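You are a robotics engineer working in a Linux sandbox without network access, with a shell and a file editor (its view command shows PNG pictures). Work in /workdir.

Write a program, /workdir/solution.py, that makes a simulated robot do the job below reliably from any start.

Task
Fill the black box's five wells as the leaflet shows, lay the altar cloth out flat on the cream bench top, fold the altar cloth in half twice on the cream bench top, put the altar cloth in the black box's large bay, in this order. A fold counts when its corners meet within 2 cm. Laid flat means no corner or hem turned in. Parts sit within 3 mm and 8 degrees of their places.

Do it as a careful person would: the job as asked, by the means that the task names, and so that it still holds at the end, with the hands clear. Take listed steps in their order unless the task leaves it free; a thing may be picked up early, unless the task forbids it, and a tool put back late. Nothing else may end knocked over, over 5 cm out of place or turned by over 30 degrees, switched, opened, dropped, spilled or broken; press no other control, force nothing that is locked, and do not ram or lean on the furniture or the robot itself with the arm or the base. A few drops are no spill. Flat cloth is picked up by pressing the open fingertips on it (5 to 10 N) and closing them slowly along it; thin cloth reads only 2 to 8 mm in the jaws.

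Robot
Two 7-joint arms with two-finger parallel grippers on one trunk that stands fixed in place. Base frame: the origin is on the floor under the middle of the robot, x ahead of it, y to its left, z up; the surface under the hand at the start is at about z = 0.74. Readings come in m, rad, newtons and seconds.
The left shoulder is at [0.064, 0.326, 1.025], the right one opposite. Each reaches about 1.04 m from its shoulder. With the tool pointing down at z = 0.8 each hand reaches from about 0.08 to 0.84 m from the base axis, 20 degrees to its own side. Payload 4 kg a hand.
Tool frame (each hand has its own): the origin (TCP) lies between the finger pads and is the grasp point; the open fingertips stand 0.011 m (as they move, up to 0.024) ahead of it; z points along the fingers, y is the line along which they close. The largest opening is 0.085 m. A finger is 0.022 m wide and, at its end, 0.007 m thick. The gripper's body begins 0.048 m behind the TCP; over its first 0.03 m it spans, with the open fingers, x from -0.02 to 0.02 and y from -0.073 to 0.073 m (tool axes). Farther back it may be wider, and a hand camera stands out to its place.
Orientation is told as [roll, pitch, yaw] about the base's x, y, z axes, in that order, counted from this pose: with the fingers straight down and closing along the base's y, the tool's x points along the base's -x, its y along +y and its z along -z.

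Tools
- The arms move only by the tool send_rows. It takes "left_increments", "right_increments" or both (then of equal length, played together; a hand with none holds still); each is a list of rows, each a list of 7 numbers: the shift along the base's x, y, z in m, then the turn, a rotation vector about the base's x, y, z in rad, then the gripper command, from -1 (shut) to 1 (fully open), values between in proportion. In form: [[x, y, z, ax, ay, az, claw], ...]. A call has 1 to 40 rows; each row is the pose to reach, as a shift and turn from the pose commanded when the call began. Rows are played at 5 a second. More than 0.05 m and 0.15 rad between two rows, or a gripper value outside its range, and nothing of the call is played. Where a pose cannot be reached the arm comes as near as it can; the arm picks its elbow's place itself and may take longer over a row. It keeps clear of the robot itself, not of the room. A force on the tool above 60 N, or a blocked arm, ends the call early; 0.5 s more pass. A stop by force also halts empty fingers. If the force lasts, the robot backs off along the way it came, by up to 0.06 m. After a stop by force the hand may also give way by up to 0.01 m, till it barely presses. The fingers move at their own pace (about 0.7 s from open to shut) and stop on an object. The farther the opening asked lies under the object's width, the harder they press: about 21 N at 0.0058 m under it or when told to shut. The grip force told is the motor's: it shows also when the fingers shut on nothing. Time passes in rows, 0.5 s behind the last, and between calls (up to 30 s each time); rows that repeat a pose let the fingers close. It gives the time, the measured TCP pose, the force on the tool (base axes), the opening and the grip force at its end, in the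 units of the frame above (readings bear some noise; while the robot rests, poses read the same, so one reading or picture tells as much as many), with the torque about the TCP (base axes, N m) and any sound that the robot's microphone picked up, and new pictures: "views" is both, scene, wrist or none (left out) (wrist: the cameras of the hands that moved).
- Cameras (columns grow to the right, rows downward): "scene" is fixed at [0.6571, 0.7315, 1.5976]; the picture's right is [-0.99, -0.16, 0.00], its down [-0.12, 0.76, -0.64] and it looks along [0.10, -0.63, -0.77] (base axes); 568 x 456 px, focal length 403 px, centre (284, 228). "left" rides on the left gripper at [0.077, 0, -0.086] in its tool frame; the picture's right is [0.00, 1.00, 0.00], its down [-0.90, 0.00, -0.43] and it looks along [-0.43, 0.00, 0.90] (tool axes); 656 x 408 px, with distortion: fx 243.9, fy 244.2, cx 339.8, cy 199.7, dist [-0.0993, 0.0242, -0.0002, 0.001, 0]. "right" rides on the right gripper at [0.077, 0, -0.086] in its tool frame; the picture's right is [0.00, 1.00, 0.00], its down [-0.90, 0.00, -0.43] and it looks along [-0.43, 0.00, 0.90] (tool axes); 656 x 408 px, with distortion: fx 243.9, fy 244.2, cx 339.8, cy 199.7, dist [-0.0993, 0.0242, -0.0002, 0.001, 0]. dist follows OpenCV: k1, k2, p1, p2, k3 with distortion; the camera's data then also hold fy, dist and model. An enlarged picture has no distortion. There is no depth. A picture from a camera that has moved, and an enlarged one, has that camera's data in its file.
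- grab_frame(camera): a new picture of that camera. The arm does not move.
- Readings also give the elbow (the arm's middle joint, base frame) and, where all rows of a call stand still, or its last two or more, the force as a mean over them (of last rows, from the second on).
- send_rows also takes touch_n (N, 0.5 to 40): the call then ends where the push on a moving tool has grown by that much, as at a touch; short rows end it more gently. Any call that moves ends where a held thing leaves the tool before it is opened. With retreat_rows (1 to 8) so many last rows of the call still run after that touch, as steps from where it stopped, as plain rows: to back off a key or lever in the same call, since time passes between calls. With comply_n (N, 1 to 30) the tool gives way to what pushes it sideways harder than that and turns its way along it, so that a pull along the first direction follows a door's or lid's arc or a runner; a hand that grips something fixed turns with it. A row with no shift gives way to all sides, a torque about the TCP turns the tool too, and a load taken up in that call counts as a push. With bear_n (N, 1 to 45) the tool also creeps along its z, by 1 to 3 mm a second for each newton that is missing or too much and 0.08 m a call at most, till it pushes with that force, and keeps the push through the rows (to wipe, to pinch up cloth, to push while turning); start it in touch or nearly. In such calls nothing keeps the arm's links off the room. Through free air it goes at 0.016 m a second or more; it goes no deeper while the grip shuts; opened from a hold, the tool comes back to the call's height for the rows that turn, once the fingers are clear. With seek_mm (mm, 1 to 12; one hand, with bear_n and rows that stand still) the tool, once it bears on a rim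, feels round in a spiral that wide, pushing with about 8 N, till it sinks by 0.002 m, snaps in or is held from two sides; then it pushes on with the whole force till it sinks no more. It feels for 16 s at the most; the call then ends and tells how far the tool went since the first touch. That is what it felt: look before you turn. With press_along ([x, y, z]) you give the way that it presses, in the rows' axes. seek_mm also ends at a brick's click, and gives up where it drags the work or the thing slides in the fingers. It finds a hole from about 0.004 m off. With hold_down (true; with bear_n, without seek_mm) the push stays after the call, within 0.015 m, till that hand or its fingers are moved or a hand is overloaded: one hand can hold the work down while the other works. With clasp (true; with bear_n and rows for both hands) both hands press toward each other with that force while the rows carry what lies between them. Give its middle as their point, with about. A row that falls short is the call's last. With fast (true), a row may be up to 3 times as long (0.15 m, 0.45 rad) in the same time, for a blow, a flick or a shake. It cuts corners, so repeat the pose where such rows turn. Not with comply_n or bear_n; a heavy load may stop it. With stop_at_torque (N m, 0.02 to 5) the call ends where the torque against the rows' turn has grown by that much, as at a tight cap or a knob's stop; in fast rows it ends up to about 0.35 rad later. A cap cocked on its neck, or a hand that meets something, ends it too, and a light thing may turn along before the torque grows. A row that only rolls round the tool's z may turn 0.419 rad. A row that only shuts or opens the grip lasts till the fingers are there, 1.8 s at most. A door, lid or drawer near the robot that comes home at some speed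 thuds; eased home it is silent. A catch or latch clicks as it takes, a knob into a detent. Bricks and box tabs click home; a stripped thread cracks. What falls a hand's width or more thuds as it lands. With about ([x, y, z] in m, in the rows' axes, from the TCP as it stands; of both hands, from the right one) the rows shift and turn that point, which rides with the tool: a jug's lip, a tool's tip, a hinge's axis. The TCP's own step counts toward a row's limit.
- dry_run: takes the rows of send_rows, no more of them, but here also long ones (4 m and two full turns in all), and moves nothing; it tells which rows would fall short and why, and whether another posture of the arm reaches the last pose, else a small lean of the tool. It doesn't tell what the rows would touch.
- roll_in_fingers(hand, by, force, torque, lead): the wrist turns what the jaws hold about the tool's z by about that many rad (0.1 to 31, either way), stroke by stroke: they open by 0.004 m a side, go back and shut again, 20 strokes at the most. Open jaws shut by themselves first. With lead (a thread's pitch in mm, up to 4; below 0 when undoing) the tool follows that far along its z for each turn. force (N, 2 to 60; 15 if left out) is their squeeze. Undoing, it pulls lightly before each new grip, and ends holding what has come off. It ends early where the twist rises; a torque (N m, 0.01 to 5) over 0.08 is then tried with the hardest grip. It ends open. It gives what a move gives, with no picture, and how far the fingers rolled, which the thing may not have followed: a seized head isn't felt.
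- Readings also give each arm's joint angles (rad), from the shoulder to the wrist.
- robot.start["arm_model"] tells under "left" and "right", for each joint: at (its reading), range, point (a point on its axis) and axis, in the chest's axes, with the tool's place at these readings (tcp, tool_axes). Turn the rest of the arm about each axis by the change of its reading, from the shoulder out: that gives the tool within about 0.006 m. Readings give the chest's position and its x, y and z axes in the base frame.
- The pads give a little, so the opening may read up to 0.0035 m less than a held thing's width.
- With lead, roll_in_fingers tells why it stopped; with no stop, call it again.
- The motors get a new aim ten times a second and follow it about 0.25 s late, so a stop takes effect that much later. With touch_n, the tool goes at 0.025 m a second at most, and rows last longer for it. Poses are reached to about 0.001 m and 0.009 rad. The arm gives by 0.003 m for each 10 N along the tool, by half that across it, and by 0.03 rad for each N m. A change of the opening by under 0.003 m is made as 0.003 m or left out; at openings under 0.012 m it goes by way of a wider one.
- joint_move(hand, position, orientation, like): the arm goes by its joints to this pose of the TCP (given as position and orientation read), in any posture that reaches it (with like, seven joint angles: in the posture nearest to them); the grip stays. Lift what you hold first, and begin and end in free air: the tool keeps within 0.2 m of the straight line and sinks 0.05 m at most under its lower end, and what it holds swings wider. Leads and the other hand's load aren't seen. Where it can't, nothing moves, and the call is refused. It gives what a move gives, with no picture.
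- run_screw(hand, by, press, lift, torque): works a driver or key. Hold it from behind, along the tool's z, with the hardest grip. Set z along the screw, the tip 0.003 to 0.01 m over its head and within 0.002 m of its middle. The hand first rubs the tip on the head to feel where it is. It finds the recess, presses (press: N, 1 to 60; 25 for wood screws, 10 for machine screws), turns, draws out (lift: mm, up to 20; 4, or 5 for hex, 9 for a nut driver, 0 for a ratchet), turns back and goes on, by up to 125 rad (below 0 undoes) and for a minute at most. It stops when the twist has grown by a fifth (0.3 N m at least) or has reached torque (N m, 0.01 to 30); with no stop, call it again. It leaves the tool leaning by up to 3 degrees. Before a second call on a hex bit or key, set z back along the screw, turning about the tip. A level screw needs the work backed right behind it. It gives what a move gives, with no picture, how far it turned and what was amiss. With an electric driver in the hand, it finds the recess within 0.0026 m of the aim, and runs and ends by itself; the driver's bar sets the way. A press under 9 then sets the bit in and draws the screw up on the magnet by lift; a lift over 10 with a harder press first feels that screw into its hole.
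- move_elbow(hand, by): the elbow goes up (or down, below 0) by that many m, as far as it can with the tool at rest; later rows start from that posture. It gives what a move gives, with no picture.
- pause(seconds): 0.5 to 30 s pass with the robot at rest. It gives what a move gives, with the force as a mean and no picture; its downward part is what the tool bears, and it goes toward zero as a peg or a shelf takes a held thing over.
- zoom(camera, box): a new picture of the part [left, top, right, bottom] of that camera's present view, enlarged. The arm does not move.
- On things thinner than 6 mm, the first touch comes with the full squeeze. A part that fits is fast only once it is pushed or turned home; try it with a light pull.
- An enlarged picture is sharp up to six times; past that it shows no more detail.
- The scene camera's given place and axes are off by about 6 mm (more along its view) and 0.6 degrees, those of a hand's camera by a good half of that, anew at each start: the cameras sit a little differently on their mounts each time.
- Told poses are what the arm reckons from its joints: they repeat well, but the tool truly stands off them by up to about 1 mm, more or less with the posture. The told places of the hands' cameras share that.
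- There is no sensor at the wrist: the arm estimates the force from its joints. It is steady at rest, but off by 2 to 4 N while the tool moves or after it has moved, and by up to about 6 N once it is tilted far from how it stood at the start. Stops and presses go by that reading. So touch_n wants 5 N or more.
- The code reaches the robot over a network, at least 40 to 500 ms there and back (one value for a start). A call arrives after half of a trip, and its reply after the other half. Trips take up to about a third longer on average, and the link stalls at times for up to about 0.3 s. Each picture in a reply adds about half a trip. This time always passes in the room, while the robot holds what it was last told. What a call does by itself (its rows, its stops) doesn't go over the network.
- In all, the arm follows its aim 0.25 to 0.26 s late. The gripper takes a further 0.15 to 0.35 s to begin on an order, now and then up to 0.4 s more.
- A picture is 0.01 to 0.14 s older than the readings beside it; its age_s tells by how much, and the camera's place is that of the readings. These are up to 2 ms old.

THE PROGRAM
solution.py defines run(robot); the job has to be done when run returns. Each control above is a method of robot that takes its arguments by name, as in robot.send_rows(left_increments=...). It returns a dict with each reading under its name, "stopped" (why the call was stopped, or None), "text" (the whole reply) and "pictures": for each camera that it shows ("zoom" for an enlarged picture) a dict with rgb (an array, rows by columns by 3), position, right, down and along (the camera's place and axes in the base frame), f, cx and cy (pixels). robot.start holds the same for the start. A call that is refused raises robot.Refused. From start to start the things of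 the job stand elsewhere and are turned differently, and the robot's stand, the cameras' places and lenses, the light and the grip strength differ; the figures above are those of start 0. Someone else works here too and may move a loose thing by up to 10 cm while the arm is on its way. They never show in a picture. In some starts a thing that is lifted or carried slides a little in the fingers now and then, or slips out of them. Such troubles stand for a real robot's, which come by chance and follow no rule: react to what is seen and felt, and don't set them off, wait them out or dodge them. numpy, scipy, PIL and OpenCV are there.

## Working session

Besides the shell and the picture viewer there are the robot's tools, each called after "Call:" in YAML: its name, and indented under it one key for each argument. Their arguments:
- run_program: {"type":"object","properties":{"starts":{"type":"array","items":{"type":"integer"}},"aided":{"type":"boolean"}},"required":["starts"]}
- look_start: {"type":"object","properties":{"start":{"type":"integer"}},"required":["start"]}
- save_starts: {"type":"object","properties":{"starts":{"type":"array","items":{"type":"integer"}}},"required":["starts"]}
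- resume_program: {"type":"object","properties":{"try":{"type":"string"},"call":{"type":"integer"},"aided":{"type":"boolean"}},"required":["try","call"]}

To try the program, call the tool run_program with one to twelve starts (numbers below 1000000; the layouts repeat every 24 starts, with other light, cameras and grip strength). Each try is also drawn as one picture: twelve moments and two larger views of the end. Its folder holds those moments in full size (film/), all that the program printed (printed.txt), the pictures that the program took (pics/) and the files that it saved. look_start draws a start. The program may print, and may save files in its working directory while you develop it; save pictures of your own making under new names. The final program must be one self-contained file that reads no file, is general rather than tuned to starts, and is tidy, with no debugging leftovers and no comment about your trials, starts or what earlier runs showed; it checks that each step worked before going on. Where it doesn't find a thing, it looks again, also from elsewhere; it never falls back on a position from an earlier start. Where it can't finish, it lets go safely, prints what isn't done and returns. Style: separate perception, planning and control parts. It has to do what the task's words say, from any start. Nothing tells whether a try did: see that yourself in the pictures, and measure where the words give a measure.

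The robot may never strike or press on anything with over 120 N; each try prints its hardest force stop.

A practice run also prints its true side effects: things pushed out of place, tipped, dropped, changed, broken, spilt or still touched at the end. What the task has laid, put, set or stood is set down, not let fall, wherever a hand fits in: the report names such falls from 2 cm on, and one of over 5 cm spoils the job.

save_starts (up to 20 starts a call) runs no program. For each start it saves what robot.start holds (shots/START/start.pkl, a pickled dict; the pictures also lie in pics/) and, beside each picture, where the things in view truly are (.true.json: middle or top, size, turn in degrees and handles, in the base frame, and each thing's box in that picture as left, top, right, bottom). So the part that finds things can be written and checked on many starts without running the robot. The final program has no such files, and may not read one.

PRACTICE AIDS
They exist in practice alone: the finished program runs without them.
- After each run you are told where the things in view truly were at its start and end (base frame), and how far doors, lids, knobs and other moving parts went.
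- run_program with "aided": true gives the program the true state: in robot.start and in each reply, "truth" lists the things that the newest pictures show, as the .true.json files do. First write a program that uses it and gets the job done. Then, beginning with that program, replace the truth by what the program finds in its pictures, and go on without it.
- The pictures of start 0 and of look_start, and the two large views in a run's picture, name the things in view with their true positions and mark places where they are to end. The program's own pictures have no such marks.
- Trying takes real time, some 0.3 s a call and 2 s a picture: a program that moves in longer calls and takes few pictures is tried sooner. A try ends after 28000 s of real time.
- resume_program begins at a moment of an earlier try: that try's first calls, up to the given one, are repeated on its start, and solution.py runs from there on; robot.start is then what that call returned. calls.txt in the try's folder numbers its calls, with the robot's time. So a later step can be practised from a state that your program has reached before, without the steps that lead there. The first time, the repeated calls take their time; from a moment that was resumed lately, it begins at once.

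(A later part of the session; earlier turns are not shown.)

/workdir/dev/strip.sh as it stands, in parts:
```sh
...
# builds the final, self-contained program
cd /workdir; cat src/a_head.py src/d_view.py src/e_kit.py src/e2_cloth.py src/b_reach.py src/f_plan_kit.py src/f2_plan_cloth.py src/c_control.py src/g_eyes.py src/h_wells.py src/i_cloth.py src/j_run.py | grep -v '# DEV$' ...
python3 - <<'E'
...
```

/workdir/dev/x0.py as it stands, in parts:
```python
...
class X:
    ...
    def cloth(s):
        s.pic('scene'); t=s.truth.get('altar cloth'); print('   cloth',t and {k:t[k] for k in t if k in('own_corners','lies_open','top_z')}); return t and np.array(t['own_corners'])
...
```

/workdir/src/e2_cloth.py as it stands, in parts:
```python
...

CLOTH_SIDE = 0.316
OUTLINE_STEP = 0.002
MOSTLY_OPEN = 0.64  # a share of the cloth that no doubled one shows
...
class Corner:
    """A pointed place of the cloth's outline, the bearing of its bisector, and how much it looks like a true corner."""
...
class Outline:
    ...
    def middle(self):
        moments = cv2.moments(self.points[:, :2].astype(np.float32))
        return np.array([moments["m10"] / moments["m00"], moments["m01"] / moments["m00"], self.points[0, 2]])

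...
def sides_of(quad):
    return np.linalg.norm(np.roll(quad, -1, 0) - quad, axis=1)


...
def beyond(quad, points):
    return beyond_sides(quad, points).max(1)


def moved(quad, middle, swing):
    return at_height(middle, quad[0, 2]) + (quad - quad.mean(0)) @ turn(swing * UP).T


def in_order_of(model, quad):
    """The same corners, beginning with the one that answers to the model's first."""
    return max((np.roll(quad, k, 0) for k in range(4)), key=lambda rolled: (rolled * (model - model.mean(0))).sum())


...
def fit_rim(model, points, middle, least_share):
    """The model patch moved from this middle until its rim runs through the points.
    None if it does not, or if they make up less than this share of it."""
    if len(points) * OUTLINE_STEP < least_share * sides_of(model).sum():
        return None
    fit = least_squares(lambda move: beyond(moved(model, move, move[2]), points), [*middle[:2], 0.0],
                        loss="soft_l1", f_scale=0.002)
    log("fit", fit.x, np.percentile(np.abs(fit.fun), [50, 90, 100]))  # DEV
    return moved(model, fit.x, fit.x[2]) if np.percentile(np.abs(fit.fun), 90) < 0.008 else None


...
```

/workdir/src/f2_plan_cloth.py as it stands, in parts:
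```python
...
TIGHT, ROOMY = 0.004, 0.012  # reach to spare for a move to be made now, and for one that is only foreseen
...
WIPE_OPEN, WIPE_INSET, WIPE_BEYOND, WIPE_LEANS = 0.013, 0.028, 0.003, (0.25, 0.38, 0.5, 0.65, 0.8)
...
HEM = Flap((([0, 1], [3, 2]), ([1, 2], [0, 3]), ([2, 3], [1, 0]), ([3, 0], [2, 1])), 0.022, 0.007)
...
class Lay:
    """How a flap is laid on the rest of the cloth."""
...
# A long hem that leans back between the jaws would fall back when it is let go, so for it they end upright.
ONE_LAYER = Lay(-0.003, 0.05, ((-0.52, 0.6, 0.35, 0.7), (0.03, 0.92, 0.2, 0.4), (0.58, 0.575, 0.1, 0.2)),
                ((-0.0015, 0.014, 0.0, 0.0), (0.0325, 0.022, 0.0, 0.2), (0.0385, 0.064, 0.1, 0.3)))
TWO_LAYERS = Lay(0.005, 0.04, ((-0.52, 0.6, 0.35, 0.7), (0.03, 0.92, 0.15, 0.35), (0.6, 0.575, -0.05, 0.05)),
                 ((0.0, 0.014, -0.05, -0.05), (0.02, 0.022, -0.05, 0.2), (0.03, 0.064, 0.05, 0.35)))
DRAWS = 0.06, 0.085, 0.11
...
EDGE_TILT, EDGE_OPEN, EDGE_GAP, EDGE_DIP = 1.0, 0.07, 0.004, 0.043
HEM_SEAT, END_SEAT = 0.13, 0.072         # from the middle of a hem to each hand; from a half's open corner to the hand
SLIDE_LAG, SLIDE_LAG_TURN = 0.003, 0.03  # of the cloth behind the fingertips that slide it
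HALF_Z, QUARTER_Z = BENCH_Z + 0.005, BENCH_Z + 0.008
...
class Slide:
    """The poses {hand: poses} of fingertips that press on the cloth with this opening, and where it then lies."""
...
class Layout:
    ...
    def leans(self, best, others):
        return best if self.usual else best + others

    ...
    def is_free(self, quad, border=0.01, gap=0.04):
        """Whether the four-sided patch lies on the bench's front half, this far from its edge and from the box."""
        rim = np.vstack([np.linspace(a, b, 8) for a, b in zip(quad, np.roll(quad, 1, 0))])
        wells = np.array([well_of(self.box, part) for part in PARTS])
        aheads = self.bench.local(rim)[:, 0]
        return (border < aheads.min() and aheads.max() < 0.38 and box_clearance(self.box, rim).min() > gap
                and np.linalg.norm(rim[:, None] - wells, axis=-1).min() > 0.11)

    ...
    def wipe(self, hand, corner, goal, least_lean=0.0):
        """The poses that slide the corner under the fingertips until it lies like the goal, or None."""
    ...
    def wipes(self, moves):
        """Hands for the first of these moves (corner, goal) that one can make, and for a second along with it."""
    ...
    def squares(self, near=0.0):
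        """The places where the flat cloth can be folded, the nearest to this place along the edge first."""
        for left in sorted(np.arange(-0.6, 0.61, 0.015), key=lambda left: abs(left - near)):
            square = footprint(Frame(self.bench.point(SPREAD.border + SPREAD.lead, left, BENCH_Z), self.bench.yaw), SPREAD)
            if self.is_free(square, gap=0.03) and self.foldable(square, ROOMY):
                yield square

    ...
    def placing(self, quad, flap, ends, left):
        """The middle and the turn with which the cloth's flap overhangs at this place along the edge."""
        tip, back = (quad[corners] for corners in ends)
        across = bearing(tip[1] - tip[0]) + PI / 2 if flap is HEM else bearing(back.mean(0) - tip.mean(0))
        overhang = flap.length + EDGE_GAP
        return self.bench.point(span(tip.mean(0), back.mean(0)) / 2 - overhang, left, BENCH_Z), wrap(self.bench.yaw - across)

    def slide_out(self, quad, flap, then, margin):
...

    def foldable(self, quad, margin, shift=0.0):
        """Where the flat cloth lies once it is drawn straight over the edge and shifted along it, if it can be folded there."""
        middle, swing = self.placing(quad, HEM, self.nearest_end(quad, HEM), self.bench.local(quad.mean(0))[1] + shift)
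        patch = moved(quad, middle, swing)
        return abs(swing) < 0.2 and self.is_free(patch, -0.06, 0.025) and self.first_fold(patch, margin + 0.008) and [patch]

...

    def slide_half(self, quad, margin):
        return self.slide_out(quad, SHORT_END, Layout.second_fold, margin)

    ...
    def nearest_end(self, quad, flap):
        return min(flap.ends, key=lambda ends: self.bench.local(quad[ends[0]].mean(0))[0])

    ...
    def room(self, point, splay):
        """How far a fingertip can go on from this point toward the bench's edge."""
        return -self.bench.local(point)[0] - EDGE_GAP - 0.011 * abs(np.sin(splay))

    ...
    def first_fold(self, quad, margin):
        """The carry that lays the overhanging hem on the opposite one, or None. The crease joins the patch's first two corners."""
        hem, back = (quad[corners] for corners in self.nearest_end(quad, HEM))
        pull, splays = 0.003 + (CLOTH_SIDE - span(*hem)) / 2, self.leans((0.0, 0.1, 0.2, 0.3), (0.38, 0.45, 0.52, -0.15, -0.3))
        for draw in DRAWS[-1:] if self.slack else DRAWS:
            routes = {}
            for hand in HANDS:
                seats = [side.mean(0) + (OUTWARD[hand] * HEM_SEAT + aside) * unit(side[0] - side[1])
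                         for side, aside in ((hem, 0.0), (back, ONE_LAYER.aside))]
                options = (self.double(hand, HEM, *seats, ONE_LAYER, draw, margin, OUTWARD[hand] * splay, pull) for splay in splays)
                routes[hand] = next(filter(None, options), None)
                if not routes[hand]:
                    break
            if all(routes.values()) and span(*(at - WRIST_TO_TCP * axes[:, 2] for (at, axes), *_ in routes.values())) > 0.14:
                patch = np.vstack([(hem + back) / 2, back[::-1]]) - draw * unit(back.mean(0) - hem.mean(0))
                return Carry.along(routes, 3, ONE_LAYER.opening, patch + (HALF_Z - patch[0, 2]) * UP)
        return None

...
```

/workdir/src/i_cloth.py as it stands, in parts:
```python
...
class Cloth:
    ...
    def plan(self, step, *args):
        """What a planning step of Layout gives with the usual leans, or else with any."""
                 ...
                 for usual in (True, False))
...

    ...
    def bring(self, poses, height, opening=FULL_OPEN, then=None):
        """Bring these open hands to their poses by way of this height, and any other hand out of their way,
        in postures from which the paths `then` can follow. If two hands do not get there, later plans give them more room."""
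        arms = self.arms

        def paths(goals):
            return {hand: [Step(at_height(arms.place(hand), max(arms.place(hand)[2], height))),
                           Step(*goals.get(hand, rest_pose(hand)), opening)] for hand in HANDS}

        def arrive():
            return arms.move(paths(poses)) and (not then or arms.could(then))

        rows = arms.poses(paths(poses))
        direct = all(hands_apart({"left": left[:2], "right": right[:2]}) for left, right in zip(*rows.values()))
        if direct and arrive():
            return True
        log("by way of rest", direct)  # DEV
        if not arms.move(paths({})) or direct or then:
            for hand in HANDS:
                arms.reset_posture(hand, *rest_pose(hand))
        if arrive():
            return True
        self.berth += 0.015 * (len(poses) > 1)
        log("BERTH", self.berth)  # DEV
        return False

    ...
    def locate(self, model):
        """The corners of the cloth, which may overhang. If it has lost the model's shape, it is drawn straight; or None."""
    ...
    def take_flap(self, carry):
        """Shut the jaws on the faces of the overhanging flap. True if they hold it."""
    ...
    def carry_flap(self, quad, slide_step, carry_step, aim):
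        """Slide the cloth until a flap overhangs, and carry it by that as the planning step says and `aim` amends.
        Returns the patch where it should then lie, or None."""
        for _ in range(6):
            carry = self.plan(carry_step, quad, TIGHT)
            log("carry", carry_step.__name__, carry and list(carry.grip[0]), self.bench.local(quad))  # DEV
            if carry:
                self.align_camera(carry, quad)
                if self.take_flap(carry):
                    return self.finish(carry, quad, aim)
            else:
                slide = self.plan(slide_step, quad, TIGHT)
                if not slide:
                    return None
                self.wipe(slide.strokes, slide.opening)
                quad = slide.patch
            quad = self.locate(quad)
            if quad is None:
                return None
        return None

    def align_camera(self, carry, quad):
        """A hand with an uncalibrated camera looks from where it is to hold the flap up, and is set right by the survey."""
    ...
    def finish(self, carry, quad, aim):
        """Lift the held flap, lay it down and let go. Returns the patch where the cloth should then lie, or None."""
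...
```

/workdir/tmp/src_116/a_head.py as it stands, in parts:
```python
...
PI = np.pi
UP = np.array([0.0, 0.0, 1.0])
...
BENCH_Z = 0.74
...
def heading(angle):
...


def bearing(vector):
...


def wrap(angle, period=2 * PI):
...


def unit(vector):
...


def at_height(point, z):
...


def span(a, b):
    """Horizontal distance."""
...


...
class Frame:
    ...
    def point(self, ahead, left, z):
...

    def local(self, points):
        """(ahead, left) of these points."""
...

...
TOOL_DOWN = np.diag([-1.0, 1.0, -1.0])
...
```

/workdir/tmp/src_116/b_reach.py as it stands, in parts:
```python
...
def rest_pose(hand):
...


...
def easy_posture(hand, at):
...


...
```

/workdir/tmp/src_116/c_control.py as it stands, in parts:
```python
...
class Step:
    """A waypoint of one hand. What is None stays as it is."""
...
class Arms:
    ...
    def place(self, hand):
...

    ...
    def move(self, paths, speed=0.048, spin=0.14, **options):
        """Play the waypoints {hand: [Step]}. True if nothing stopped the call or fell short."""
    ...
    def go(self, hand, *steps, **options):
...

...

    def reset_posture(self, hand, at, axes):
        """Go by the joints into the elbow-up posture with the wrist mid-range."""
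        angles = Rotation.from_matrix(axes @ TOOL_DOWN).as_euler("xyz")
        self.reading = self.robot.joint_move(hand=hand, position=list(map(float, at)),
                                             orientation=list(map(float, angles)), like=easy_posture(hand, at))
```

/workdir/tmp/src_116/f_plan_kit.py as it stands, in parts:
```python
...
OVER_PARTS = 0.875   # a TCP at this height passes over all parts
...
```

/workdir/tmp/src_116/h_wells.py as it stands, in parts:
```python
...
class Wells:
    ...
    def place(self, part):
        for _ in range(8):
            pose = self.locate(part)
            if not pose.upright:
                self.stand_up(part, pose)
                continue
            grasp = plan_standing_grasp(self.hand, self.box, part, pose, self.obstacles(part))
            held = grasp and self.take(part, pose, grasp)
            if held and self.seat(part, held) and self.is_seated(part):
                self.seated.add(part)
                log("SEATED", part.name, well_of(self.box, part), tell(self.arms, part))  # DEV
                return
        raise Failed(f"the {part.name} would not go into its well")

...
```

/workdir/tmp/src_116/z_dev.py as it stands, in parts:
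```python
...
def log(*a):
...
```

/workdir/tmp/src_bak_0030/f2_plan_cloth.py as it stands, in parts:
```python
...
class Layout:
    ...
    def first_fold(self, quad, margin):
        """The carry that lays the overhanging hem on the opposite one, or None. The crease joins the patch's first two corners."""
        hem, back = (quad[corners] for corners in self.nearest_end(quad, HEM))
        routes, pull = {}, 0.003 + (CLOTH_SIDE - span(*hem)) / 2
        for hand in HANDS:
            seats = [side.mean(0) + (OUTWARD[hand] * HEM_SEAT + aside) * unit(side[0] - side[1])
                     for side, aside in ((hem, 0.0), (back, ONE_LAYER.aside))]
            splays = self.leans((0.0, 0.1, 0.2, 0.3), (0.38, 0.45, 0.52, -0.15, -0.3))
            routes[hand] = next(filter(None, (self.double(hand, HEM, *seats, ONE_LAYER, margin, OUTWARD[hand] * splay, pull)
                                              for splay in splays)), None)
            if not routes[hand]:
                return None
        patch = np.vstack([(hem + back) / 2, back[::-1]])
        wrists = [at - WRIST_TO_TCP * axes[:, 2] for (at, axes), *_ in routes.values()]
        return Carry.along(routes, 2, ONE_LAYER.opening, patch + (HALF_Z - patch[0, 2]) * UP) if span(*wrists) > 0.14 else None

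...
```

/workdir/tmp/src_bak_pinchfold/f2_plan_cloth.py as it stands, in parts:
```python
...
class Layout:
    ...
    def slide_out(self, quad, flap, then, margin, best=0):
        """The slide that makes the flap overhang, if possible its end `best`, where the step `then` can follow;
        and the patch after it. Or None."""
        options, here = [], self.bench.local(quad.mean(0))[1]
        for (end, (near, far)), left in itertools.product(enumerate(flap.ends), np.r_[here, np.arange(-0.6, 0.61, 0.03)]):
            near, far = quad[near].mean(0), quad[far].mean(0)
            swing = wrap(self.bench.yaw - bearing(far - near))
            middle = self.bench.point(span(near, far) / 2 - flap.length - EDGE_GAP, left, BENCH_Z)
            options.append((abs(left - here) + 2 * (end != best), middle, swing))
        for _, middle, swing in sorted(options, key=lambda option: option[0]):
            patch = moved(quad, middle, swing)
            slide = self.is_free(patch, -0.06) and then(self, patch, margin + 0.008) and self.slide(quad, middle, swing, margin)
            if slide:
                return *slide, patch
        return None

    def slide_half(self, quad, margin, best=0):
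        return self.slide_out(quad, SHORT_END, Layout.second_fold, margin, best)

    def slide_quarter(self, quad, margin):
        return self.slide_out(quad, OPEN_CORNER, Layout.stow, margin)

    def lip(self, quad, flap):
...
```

```bash
cd /workdir && python3 - <<'E'
def sub(p,*pairs):
    s=open(p).read()
    for a,b in pairs:
        assert s.count(a)==1,(p,a,s.count(a))
        s=s.replace(a,b)
    open(p,'w').write(s)
sub('src/e2_cloth.py',
('CLOTH_SIDE = 0.316\n','CLOTH_SIDE, LAID_SIDE = 0.316, 0.313  # drawn taut, and lying loose\n'),
('''def in_order_of(model, quad):''','''def sheared(quad, angle):
    along = unit(quad[1] - quad[0])
    return quad + angle * np.outer((quad - quad.mean(0)) @ np.cross(UP, along), along)


def is_unfolded(quad):
    return sides_of(quad).min() > 0.75 * CLOTH_SIDE


def lies_askew(quad):
    """Whether the unfolded cloth is drawn out along one diagonal. Folded like that, its layers would not meet."""
    return is_unfolded(quad) and abs(span(quad[0], quad[2]) - span(quad[1], quad[3])) > 0.01


def in_order_of(model, quad):'''),
('''    """The model patch moved from this middle until its rim runs through the points.
    None if it does not, or if they make up less than this share of it."""
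''','''    """The model patch moved from this middle, and sheared if it is a single layer, until its rim runs through the points.
    None if it does not, or if they make up less than this share of it."""
    def placed(move):
        return moved(sheared(model, move[3] * is_unfolded(model)), move, move[2])

'''),
('''    fit = least_squares(lambda move: beyond(moved(model, move, move[2]), points), [*middle[:2], 0.0],
                        loss="soft_l1", f_scale=0.002)
''','''    fit = least_squares(lambda move: beyond(placed(move), points), [*middle[:2], 0.0, 0.0], loss="soft_l1", f_scale=0.002)
'''),
('return moved(model, fit.x, fit.x[2]) if','return placed(fit.x) if'))
s=open('src/f2_plan_cloth.py').read()
a=s.index('    def foldable('); b=s.index('    def slide_half(')
s=s[:a]+'''    def foldable(self, left, margin):
        """The flat cloth's square with a hem overhanging at this place along the edge, in a list if it can be folded there."""
        near, half = -HEM.length - EDGE_GAP, LAID_SIDE / 2
        square = np.array([self.bench.point(near + ahead, left + side, BENCH_Z + 0.002)
                           for ahead, side in ((0, half), (0, -half), (LAID_SIDE, -half), (LAID_SIDE, half))])
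        return [square] if self.is_free(square, -0.06, 0.025) and self.first_fold(square, margin + 0.008) else []

    def slide_flat(self, quad, margin):
        """The slide that makes a hem overhang, or None. One layer would buckle if pushed, so it is drawn by two corners;
        these are brought squarely before the other two, which takes out any shear."""
        def seat(cloth, k, beyond):
            inward = bearing(cloth.mean(0) - cloth[k])
            return Corner(cloth[k] + 0.035 * (k < 2) * heading(self.bench.yaw) - beyond * heading(inward), inward, 1.0)

        near, far = self.nearest_end(quad, HEM)
        quad = quad[near + far[::-1]]
        if abs(wrap(bearing(quad[1] - quad[0]) + PI / 2 - self.bench.yaw)) > 0.2:
            return None
        leading = [3, 2] if self.room(quad[:2].mean(0), 0.0) > HEM.length + HEM.play else [0, 1]
        left = self.bench.local(np.delete(quad, leading, 0).mean(0))[1]
        for shift in sorted(np.arange(-0.048, 0.05, 0.006), key=abs):
            for square in self.foldable(left + shift, margin):
                strokes = self.wipes([(seat(quad, k, 0.0), seat(square, k, 0.002)) for k in leading])
                if strokes and len(strokes) == 2:
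                    return Slide(strokes, WIPE_OPEN, square)
        return None

'''+s[b:]
open('src/f2_plan_cloth.py','w').write(s)
sub('src/f2_plan_cloth.py',
('self.foldable(square, ROOMY)','self.foldable(left, ROOMY)'),
('''        tip, back = (quad[corners] for corners in ends)
        across = bearing(tip[1] - tip[0]) + PI / 2 if flap is HEM else bearing(back.mean(0) - tip.mean(0))
        overhang = flap.length + EDGE_GAP
        return self.bench.point(span(tip.mean(0), back.mean(0)) / 2 - overhang, left, BENCH_Z), wrap(self.bench.yaw - across)
''','''        tip, back = (quad[corners].mean(0) for corners in ends)
        return self.bench.point(span(tip, back) / 2 - flap.length - EDGE_GAP, left, BENCH_Z), wrap(self.bench.yaw - bearing(back - tip))
'''),
('ONE_LAYER = Lay(-0.003, 0.05,','ONE_LAYER = Lay(0.0, 0.05,'),
('((0.0, 0.014, -0.05, -0.05), (0.02, 0.022, -0.05, 0.2), (0.03, 0.064, 0.05, 0.35))','((0.005, 0.014, -0.05, -0.05), (0.025, 0.022, -0.05, 0.2), (0.035, 0.064, 0.05, 0.35))'),
('''        pull, splays = 0.003 + (CLOTH_SIDE - span(*hem)) / 2, self.leans(''','''        splays = self.leans('''),
('OUTWARD[hand] * splay, pull) for splay in splays)','OUTWARD[hand] * splay, HEM_PULL) for splay in splays)'),
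('SLIDE_LAG, SLIDE_LAG_TURN =','HEM_PULL = 0.005                         # each hand draws the hem outward by this much\nSLIDE_LAG, SLIDE_LAG_TURN ='))
sub('src/i_cloth.py',
('''        for _ in range(6):
            carry = self.plan(carry_step, quad, TIGHT)
''','''        for attempt in range(6):
            carry = self.plan(carry_step, quad, TIGHT)
            slide = (not carry or attempt < 2 and lies_askew(quad)) and self.plan(slide_step, quad, TIGHT)
'''),
('''            if carry:
                self.align_camera(carry, quad)
                if self.take_flap(carry):
                    return self.finish(carry, quad, aim)
            else:
                slide = self.plan(slide_step, quad, TIGHT)
                if not slide:
                    return None
                self.wipe(slide.strokes, slide.opening)
                quad = slide.patch
''','''            if slide:
                self.wipe(slide.strokes, slide.opening)
                quad = slide.patch
            elif carry:
                self.align_camera(carry, quad)
                if self.take_flap(carry):
                    return self.finish(carry, quad, aim)
            else:
                return None
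'''),
('carry and list(carry.grip[0]), self.bench.local(quad))','carry and not slide and list(carry.grip[0]) or None, self.bench.local(quad))'))
sub('src/c_control.py',
('''    def reset_posture(self, hand, at, axes):
        """Go by the joints into the elbow-up posture with the wrist mid-range."""
        angles = Rotation.from_matrix(axes @ TOOL_DOWN).as_euler("xyz")
        self.reading = self.robot.joint_move(hand=hand, position=list(map(float, at)),
                                             orientation=list(map(float, angles)), like=easy_posture(hand, at))
''','''    def is_flipped(self, hand):
        """Whether the wrist has turned over on its way. Like that, its last joint soon meets its end."""
        return self.reading[hand + "_joint angles"][5] < 0

    def rest(self, hand):
        """Rise clear of the things and go by the joints to the rest pose, elbow up and with the wrist mid-range."""
        if self.place(hand)[2] < OVER_PARTS + 0.02:
            self.go(hand, Step(at_height(self.place(hand), OVER_PARTS + 0.05)))
        at, axes = rest_pose(hand)
        angles = Rotation.from_matrix(axes @ TOOL_DOWN).as_euler("xyz")
        try:
            self.reading = self.robot.joint_move(hand=hand, position=list(map(float, at)),
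                                                 orientation=list(map(float, angles)), like=easy_posture(hand, at))
        except self.robot.Refused:
            self.go(hand, Step(at, axes))
'''))
sub('src/h_wells.py',
('''        for _ in range(8):
            pose = self.locate(part)
''','''        for attempt in range(8):
            if attempt or self.arms.is_flipped(self.hand):
                log("rest", attempt, self.arms.reading[self.hand + "_joint angles"])  # DEV
                self.arms.rest(self.hand)
            pose = self.locate(part)
'''),
('''        arms.reset_posture(hand, *rest_pose(hand))
''',''))
import re
for p in ('src/i_cloth.py','src/j_run.py'):
    s=open(p).read(); s=re.sub(r'reset_posture\(([\w.]+), \*rest_pose\([\w.]+\)\)',r'rest(\1)',s); open(p,'w').write(s)
E
grep -n "reset_posture\|\.rest(\|OVER_PARTS =\|OVER_PARTS," src/*.py | cut -c1-150 | head -30; grep -n "self.let_go(opening, back" -A3 src/h_wells.py
```

```text
src/f_plan_kit.py:9:OVER_PARTS = 0.875   # a TCP at this height passes over all parts
src/h_wells.py:29:                self.arms.travel(hand, *pose, OVER_PARTS, FULL_OPEN)
src/h_wells.py:139:                self.arms.travel(self.hand, at, above[1], OVER_PARTS, FULL_OPEN)
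src/h_wells.py:275:                self.arms.rest(self.hand)
src/i_cloth.py:52:                arms.rest(hand)
src/i_cloth.py:320:            arms.rest(hand)
src/i_cloth.py:370:        self.arms.rest(self.wells.hand)
src/j_run.py:11:        arms.rest(hand)
src/j_run.py:27:        arms.travel(hand, *rest_pose(hand), OVER_PARTS, FULL_OPEN)
189:        self.let_go(opening, back=0.05 if axes[2, 2] > -0.6 else 0.0)
190-
191-    def stand_up(self, part, pose):
192-        grasp = plan_lying_grasp(self.hand, part, pose, self.obstacles(part))
```

```bash
cd /workdir; dev/b.sh cap; dev/strip.sh; python3 dev/unused.py; wc -l solution.py; cat dev/b.sh dev/strip.sh; diff -r tmp/src_116 src
```

```text
126:    logs = np.log((rgb + 4) / (white + 4).astype(np.float32))
695:        return np.log(self.view.sample(self.view.shade[2], pixels) + 0.01), plain
  2462  14687 125131 solution.py
unused ['run']
undefined set()
longest 138
2462 solution.py
#!/bin/bash
cd /workdir; cat src/a_head.py src/d_view.py src/e_kit.py $(ls src/e2_*.py 2>/dev/null) src/b_reach.py src/f_plan_kit.py $(ls src/f2_*.py 2>/dev/null) src/c_control.py src/g_eyes.py src/h_wells.py src/i_cloth.py src/j_run.py src/z_dev.py dev/$1.py > solution.py; python3 -c "import ast;ast.parse(open('solution.py').read())"
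#!/bin/bash
# builds the final, self-contained program
cd /workdir; cat src/a_head.py src/d_view.py src/e_kit.py src/e2_cloth.py src/b_reach.py src/f_plan_kit.py src/f2_plan_cloth.py src/c_control.py src/g_eyes.py src/h_wells.py src/i_cloth.py src/j_run.py | grep -v '# DEV$' > solution.py
python3 - <<'E'
import re,ast
s=open('solution.py').read()
s=re.sub(r'\n{4,}','\n\n\n',s)
s=re.sub(r'([^\n])\n\n(# ={20,}\n# [A-Z])',r'\1\n\n\n\2',s)
open('solution.py','w').write(s); ast.parse(s)
E
python3 -m pyflakes solution.py 2>/dev/null; grep -n "log(\|show(\|DEBUG\|truth" solution.py; wc solution.py
diff -r tmp/src_116/c_control.py src/c_control.py
115,116c115,123
<     def reset_posture(self, hand, at, axes):
<         """Go by the joints into the elbow-up posture with the wrist mid-range."""
---
>     def is_flipped(self, hand):
>         """Whether the wrist has turned over on its way. Like that, its last joint soon meets its end."""
>         return self.reading[hand + "_joint angles"][5] < 0
> 
>     def rest(self, hand):
>         """Rise clear of the things and go by the joints to the rest pose, elbow up and with the wrist mid-range."""
>         if self.place(hand)[2] < OVER_PARTS + 0.02:
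>             self.go(hand, Step(at_height(self.place(hand), OVER_PARTS + 0.05)))
>         at, axes = rest_pose(hand)
118,119c125,129
<         self.reading = self.robot.joint_move(hand=hand, position=list(map(float, at)),
<                                              orientation=list(map(float, angles)), like=easy_posture(hand, at))
---
>         try:
>             self.reading = self.robot.joint_move(hand=hand, position=list(map(float, at)),
>                                                  orientation=list(map(float, angles)), like=easy_posture(hand, at))
>         except self.robot.Refused:
>             self.go(hand, Step(at, axes))
diff -r tmp/src_116/e2_cloth.py src/e2_cloth.py
7c7
< CLOTH_SIDE = 0.316
---
> CLOTH_SIDE, LAID_SIDE = 0.316, 0.313  # drawn taut, and lying loose
167a168,181
> def sheared(quad, angle):
>     along = unit(quad[1] - quad[0])
>     return quad + angle * np.outer((quad - quad.mean(0)) @ np.cross(UP, along), along)
> 
> 
> def is_unfolded(quad):
>     return sides_of(quad).min() > 0.75 * CLOTH_SIDE
> 
> 
> def lies_askew(quad):
>     """Whether the unfolded cloth is drawn out along one diagonal. Folded like that, its layers would not meet."""
>     return is_unfolded(quad) and abs(span(quad[0], quad[2]) - span(quad[1], quad[3])) > 0.01
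> 
> 
218c232
<     """The model patch moved from this middle until its rim runs through the points.
---
>     """The model patch moved from this middle, and sheared if it is a single layer, until its rim runs through the points.
219a234,236
>     def placed(move):
>         return moved(sheared(model, move[3] * is_unfolded(model)), move, move[2])
> 
222,223c239
<     fit = least_squares(lambda move: beyond(moved(model, move, move[2]), points), [*middle[:2], 0.0],
<                         loss="soft_l1", f_scale=0.002)
---
>     fit = least_squares(lambda move: beyond(placed(move), points), [*middle[:2], 0.0, 0.0], loss="soft_l1", f_scale=0.002)
225c241
<     return moved(model, fit.x, fit.x[2]) if np.percentile(np.abs(fit.fun), 90) < 0.008 else None
---
>     return placed(fit.x) if np.percentile(np.abs(fit.fun), 90) < 0.008 else None
233,235c249,250
< def fit_lower_layer(view, model):
<     """The model patch moved onto its far side and a corner, which show beneath the lifted hem; or None."""
<     outline, far = find_cloth(view), Frame(model[2:].mean(0), bearing(model[3] - model[0]))
---
> def fit_far_end(outline, model, bench):
>     """The model patch moved onto the outline's far side and its corners, which show even beneath a lifted flap; or None."""
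238c253,254
<     used = outline.sure & (np.abs(beyond(model, outline.points)) < 0.025) & (far.local(outline.points)[:, 0] > -0.07)
---
>     far = np.sort(bench.local(model)[:, 0])[2:].mean()
>     used = outline.sure & (np.abs(beyond(model, outline.points)) < 0.025) & (bench.local(outline.points)[:, 0] > far - 0.07)
diff -r tmp/src_116/f2_plan_cloth.py src/f2_plan_cloth.py
58c58
< ONE_LAYER = Lay(-0.003, 0.05, ((-0.52, 0.6, 0.35, 0.7), (0.03, 0.92, 0.2, 0.4), (0.58, 0.575, 0.1, 0.2)),
---
> ONE_LAYER = Lay(0.0, 0.05, ((-0.52, 0.6, 0.35, 0.7), (0.03, 0.92, 0.2, 0.4), (0.58, 0.575, 0.1, 0.2)),
61c61
<                  ((0.004, 0.014, -0.05, -0.05), (0.024, 0.022, -0.05, 0.2), (0.034, 0.064, 0.05, 0.35)))
---
>                  ((0.005, 0.014, -0.05, -0.05), (0.025, 0.022, -0.05, 0.2), (0.035, 0.064, 0.05, 0.35)))
67a68
> HEM_PULL = 0.005                         # each hand draws the hem outward by this much
384c385
<             if self.is_free(square, gap=0.03) and self.foldable(square, ROOMY):
---
>             if self.is_free(square, gap=0.03) and self.foldable(left, ROOMY):
429,432c430,431
<         tip, back = (quad[corners] for corners in ends)
<         across = bearing(tip[1] - tip[0]) + PI / 2 if flap is HEM else bearing(back.mean(0) - tip.mean(0))
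<         overhang = flap.length + EDGE_GAP
<         return self.bench.point(span(tip.mean(0), back.mean(0)) / 2 - overhang, left, BENCH_Z), wrap(self.bench.yaw - across)
---
>         tip, back = (quad[corners].mean(0) for corners in ends)
>         return self.bench.point(span(tip, back) / 2 - flap.length - EDGE_GAP, left, BENCH_Z), wrap(self.bench.yaw - bearing(back - tip))
447,451c446,451
<     def foldable(self, quad, margin, shift=0.0):
<         """Where the flat cloth lies once it is drawn straight over the edge and shifted along it, if it can be folded there."""
<         middle, swing = self.placing(quad, HEM, self.nearest_end(quad, HEM), self.bench.local(quad.mean(0))[1] + shift)
<         patch = moved(quad, middle, swing)
<         return abs(swing) < 0.2 and self.is_free(patch, -0.06, 0.025) and self.first_fold(patch, margin + 0.008) and [patch]
---
>     def foldable(self, left, margin):
>         """The flat cloth's square with a hem overhanging at this place along the edge, in a list if it can be folded there."""
>         near, half = -HEM.length - EDGE_GAP, LAID_SIDE / 2
>         square = np.array([self.bench.point(near + ahead, left + side, BENCH_Z + 0.002)
>                            for ahead, side in ((0, half), (0, -half), (LAID_SIDE, -half), (LAID_SIDE, half))])
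>         return [square] if self.is_free(square, -0.06, 0.025) and self.first_fold(square, margin + 0.008) else []
454c454,455
<         """The slide that makes a hem overhang, or None. One layer would buckle if pushed, so it is drawn by two corners."""
---
>         """The slide that makes a hem overhang, or None. One layer would buckle if pushed, so it is drawn by two corners;
>         these are brought squarely before the other two, which takes out any shear."""
457c458
<             return Corner(cloth[k] + 0.035 * (k in near) * heading(self.bench.yaw) - beyond * heading(inward), inward, 1.0)
---
>             return Corner(cloth[k] + 0.035 * (k < 2) * heading(self.bench.yaw) - beyond * heading(inward), inward, 1.0)
460,463c461,468
<         leading = far if self.room(quad[near].mean(0), 0.0) > HEM.length + HEM.play else near
<         for shift in (0.0, -0.015, 0.015, -0.03, 0.03, -0.045, 0.045):
<             for patch in self.foldable(quad, margin, shift) or []:
<                 strokes = self.wipes([(seat(quad, k, 0.0), seat(patch, k, 0.002)) for k in leading])
---
>         quad = quad[near + far[::-1]]
>         if abs(wrap(bearing(quad[1] - quad[0]) + PI / 2 - self.bench.yaw)) > 0.2:
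>             return None
>         leading = [3, 2] if self.room(quad[:2].mean(0), 0.0) > HEM.length + HEM.play else [0, 1]
>         left = self.bench.local(np.delete(quad, leading, 0).mean(0))[1]
>         for shift in sorted(np.arange(-0.048, 0.05, 0.006), key=abs):
>             for square in self.foldable(left + shift, margin):
>                 strokes = self.wipes([(seat(quad, k, 0.0), seat(square, k, 0.002)) for k in leading])
465c470
<                     return Slide(strokes, WIPE_OPEN, patch)
---
>                     return Slide(strokes, WIPE_OPEN, square)
515c520
<         pull, splays = 0.003 + (CLOTH_SIDE - span(*hem)) / 2, self.leans((0.0, 0.1, 0.2, 0.3), (0.38, 0.45, 0.52, -0.15, -0.3))
---
>         splays = self.leans((0.0, 0.1, 0.2, 0.3), (0.38, 0.45, 0.52, -0.15, -0.3))
521c526
<                 options = (self.double(hand, HEM, *seats, ONE_LAYER, draw, margin, OUTWARD[hand] * splay, pull) for splay in splays)
---
>                 options = (self.double(hand, HEM, *seats, ONE_LAYER, draw, margin, OUTWARD[hand] * splay, HEM_PULL) for splay in splays)
diff -r tmp/src_116/h_wells.py src/h_wells.py
190d189
<         arms.reset_posture(hand, *rest_pose(hand))
273c272,275
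<         for _ in range(8):
---
>         for attempt in range(8):
>             if attempt or self.arms.is_flipped(self.hand):
>                 log("rest", attempt, self.arms.reading[self.hand + "_joint angles"])  # DEV
>                 self.arms.rest(self.hand)
diff -r tmp/src_116/i_cloth.py src/i_cloth.py
52c52
<                 arms.reset_posture(hand, *rest_pose(hand))
---
>                 arms.rest(hand)
258c258
<     def carry_flap(self, quad, slide_step, carry_step, aim=None):
---
>     def carry_flap(self, quad, slide_step, carry_step, aim):
261c261
<         for _ in range(6):
---
>         for attempt in range(6):
263,269c263,265
<             log("carry", carry_step.__name__, carry and list(carry.grip[0]), self.bench.local(quad))  # DEV
<             if carry and self.take_flap(carry):
<                 return self.finish(carry, quad, aim)
<             if not carry:
<                 slide = self.plan(slide_step, quad, TIGHT)
<                 if not slide:
<                     return None
---
>             slide = (not carry or attempt < 2 and lies_askew(quad)) and self.plan(slide_step, quad, TIGHT)
>             log("carry", carry_step.__name__, carry and not slide and list(carry.grip[0]) or None, self.bench.local(quad))  # DEV
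>             if slide:
271a268,273
>             elif carry:
>                 self.align_camera(carry, quad)
>                 if self.take_flap(carry):
>                     return self.finish(carry, quad, aim)
>             else:
>                 return None
277c279,293
<     def aim_at_hem(self, carry, _):
---
>     def align_camera(self, carry, quad):
>         """A hand with an uncalibrated camera looks from where it is to hold the flap up, and is set right by the survey."""
>         hand = self.watcher(carry)
>         if hand != self.wells.hand and self.bring(carry.lift[-1], OVER_CLOTH):
>             view = self.eyes.look(hand, rebalance=True)
>             known, seen = (fit_far_end(outline, quad, self.bench) for outline in (self.outline, find_cloth(view)))
>             if known is not None and seen is not None:
>                 far = np.argsort(self.bench.local(quad)[:, 0])[2:]
>                 self.eyes.mount[hand][:3] += (known - seen)[far].mean(0) @ view.axes
>                 log("aligned", (known - seen)[far, :2], "known", (known - quad)[far, :2])  # DEV
> 
>     def watcher(self, carry):
>         return max(carry.grip[0], key=lambda hand: hand == self.wells.hand)
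> 
>     def aim_at_lower_layer(self, carry, _):
279,280c295,296
<         seen = fit_lower_layer(self.eyes.look(self.wells.hand), carry.patch)
<         log("lower layer", seen is not None and (seen - carry.patch)[[3, 2], :2])  # DEV
---
>         seen = fit_far_end(find_cloth(self.eyes.look(self.watcher(carry))), carry.patch, self.bench)
>         log("lower layer", seen is not None and (seen - carry.patch)[:, :2], "plan", carry.patch[:, :2])  # DEV
294c310
<         if held and aim:
---
>         if held:
304c320
<             arms.reset_posture(hand, *rest_pose(hand))
---
>             arms.rest(hand)
320c336
<     def fold(self, quad, slide_step, fold_step, open_corners, aim=None):
---
>     def fold(self, quad, slide_step, fold_step, open_corners):
323c339
<         patch = self.carry_flap(quad, slide_step, fold_step, aim)
---
>         patch = self.carry_flap(quad, slide_step, fold_step, self.aim_at_lower_layer)
336c352
<         return self.fold(flat, Layout.slide_flat, Layout.first_fold, [2, 3], self.aim_at_hem)
---
>         return self.fold(flat, Layout.slide_flat, Layout.first_fold, [2, 3])
354c370
<         self.arms.reset_posture(self.wells.hand, *rest_pose(self.wells.hand))
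---
>         self.arms.rest(self.wells.hand)
diff -r tmp/src_116/j_run.py src/j_run.py
11c11
<         arms.reset_posture(hand, *rest_pose(hand))
---
>         arms.rest(hand)
```

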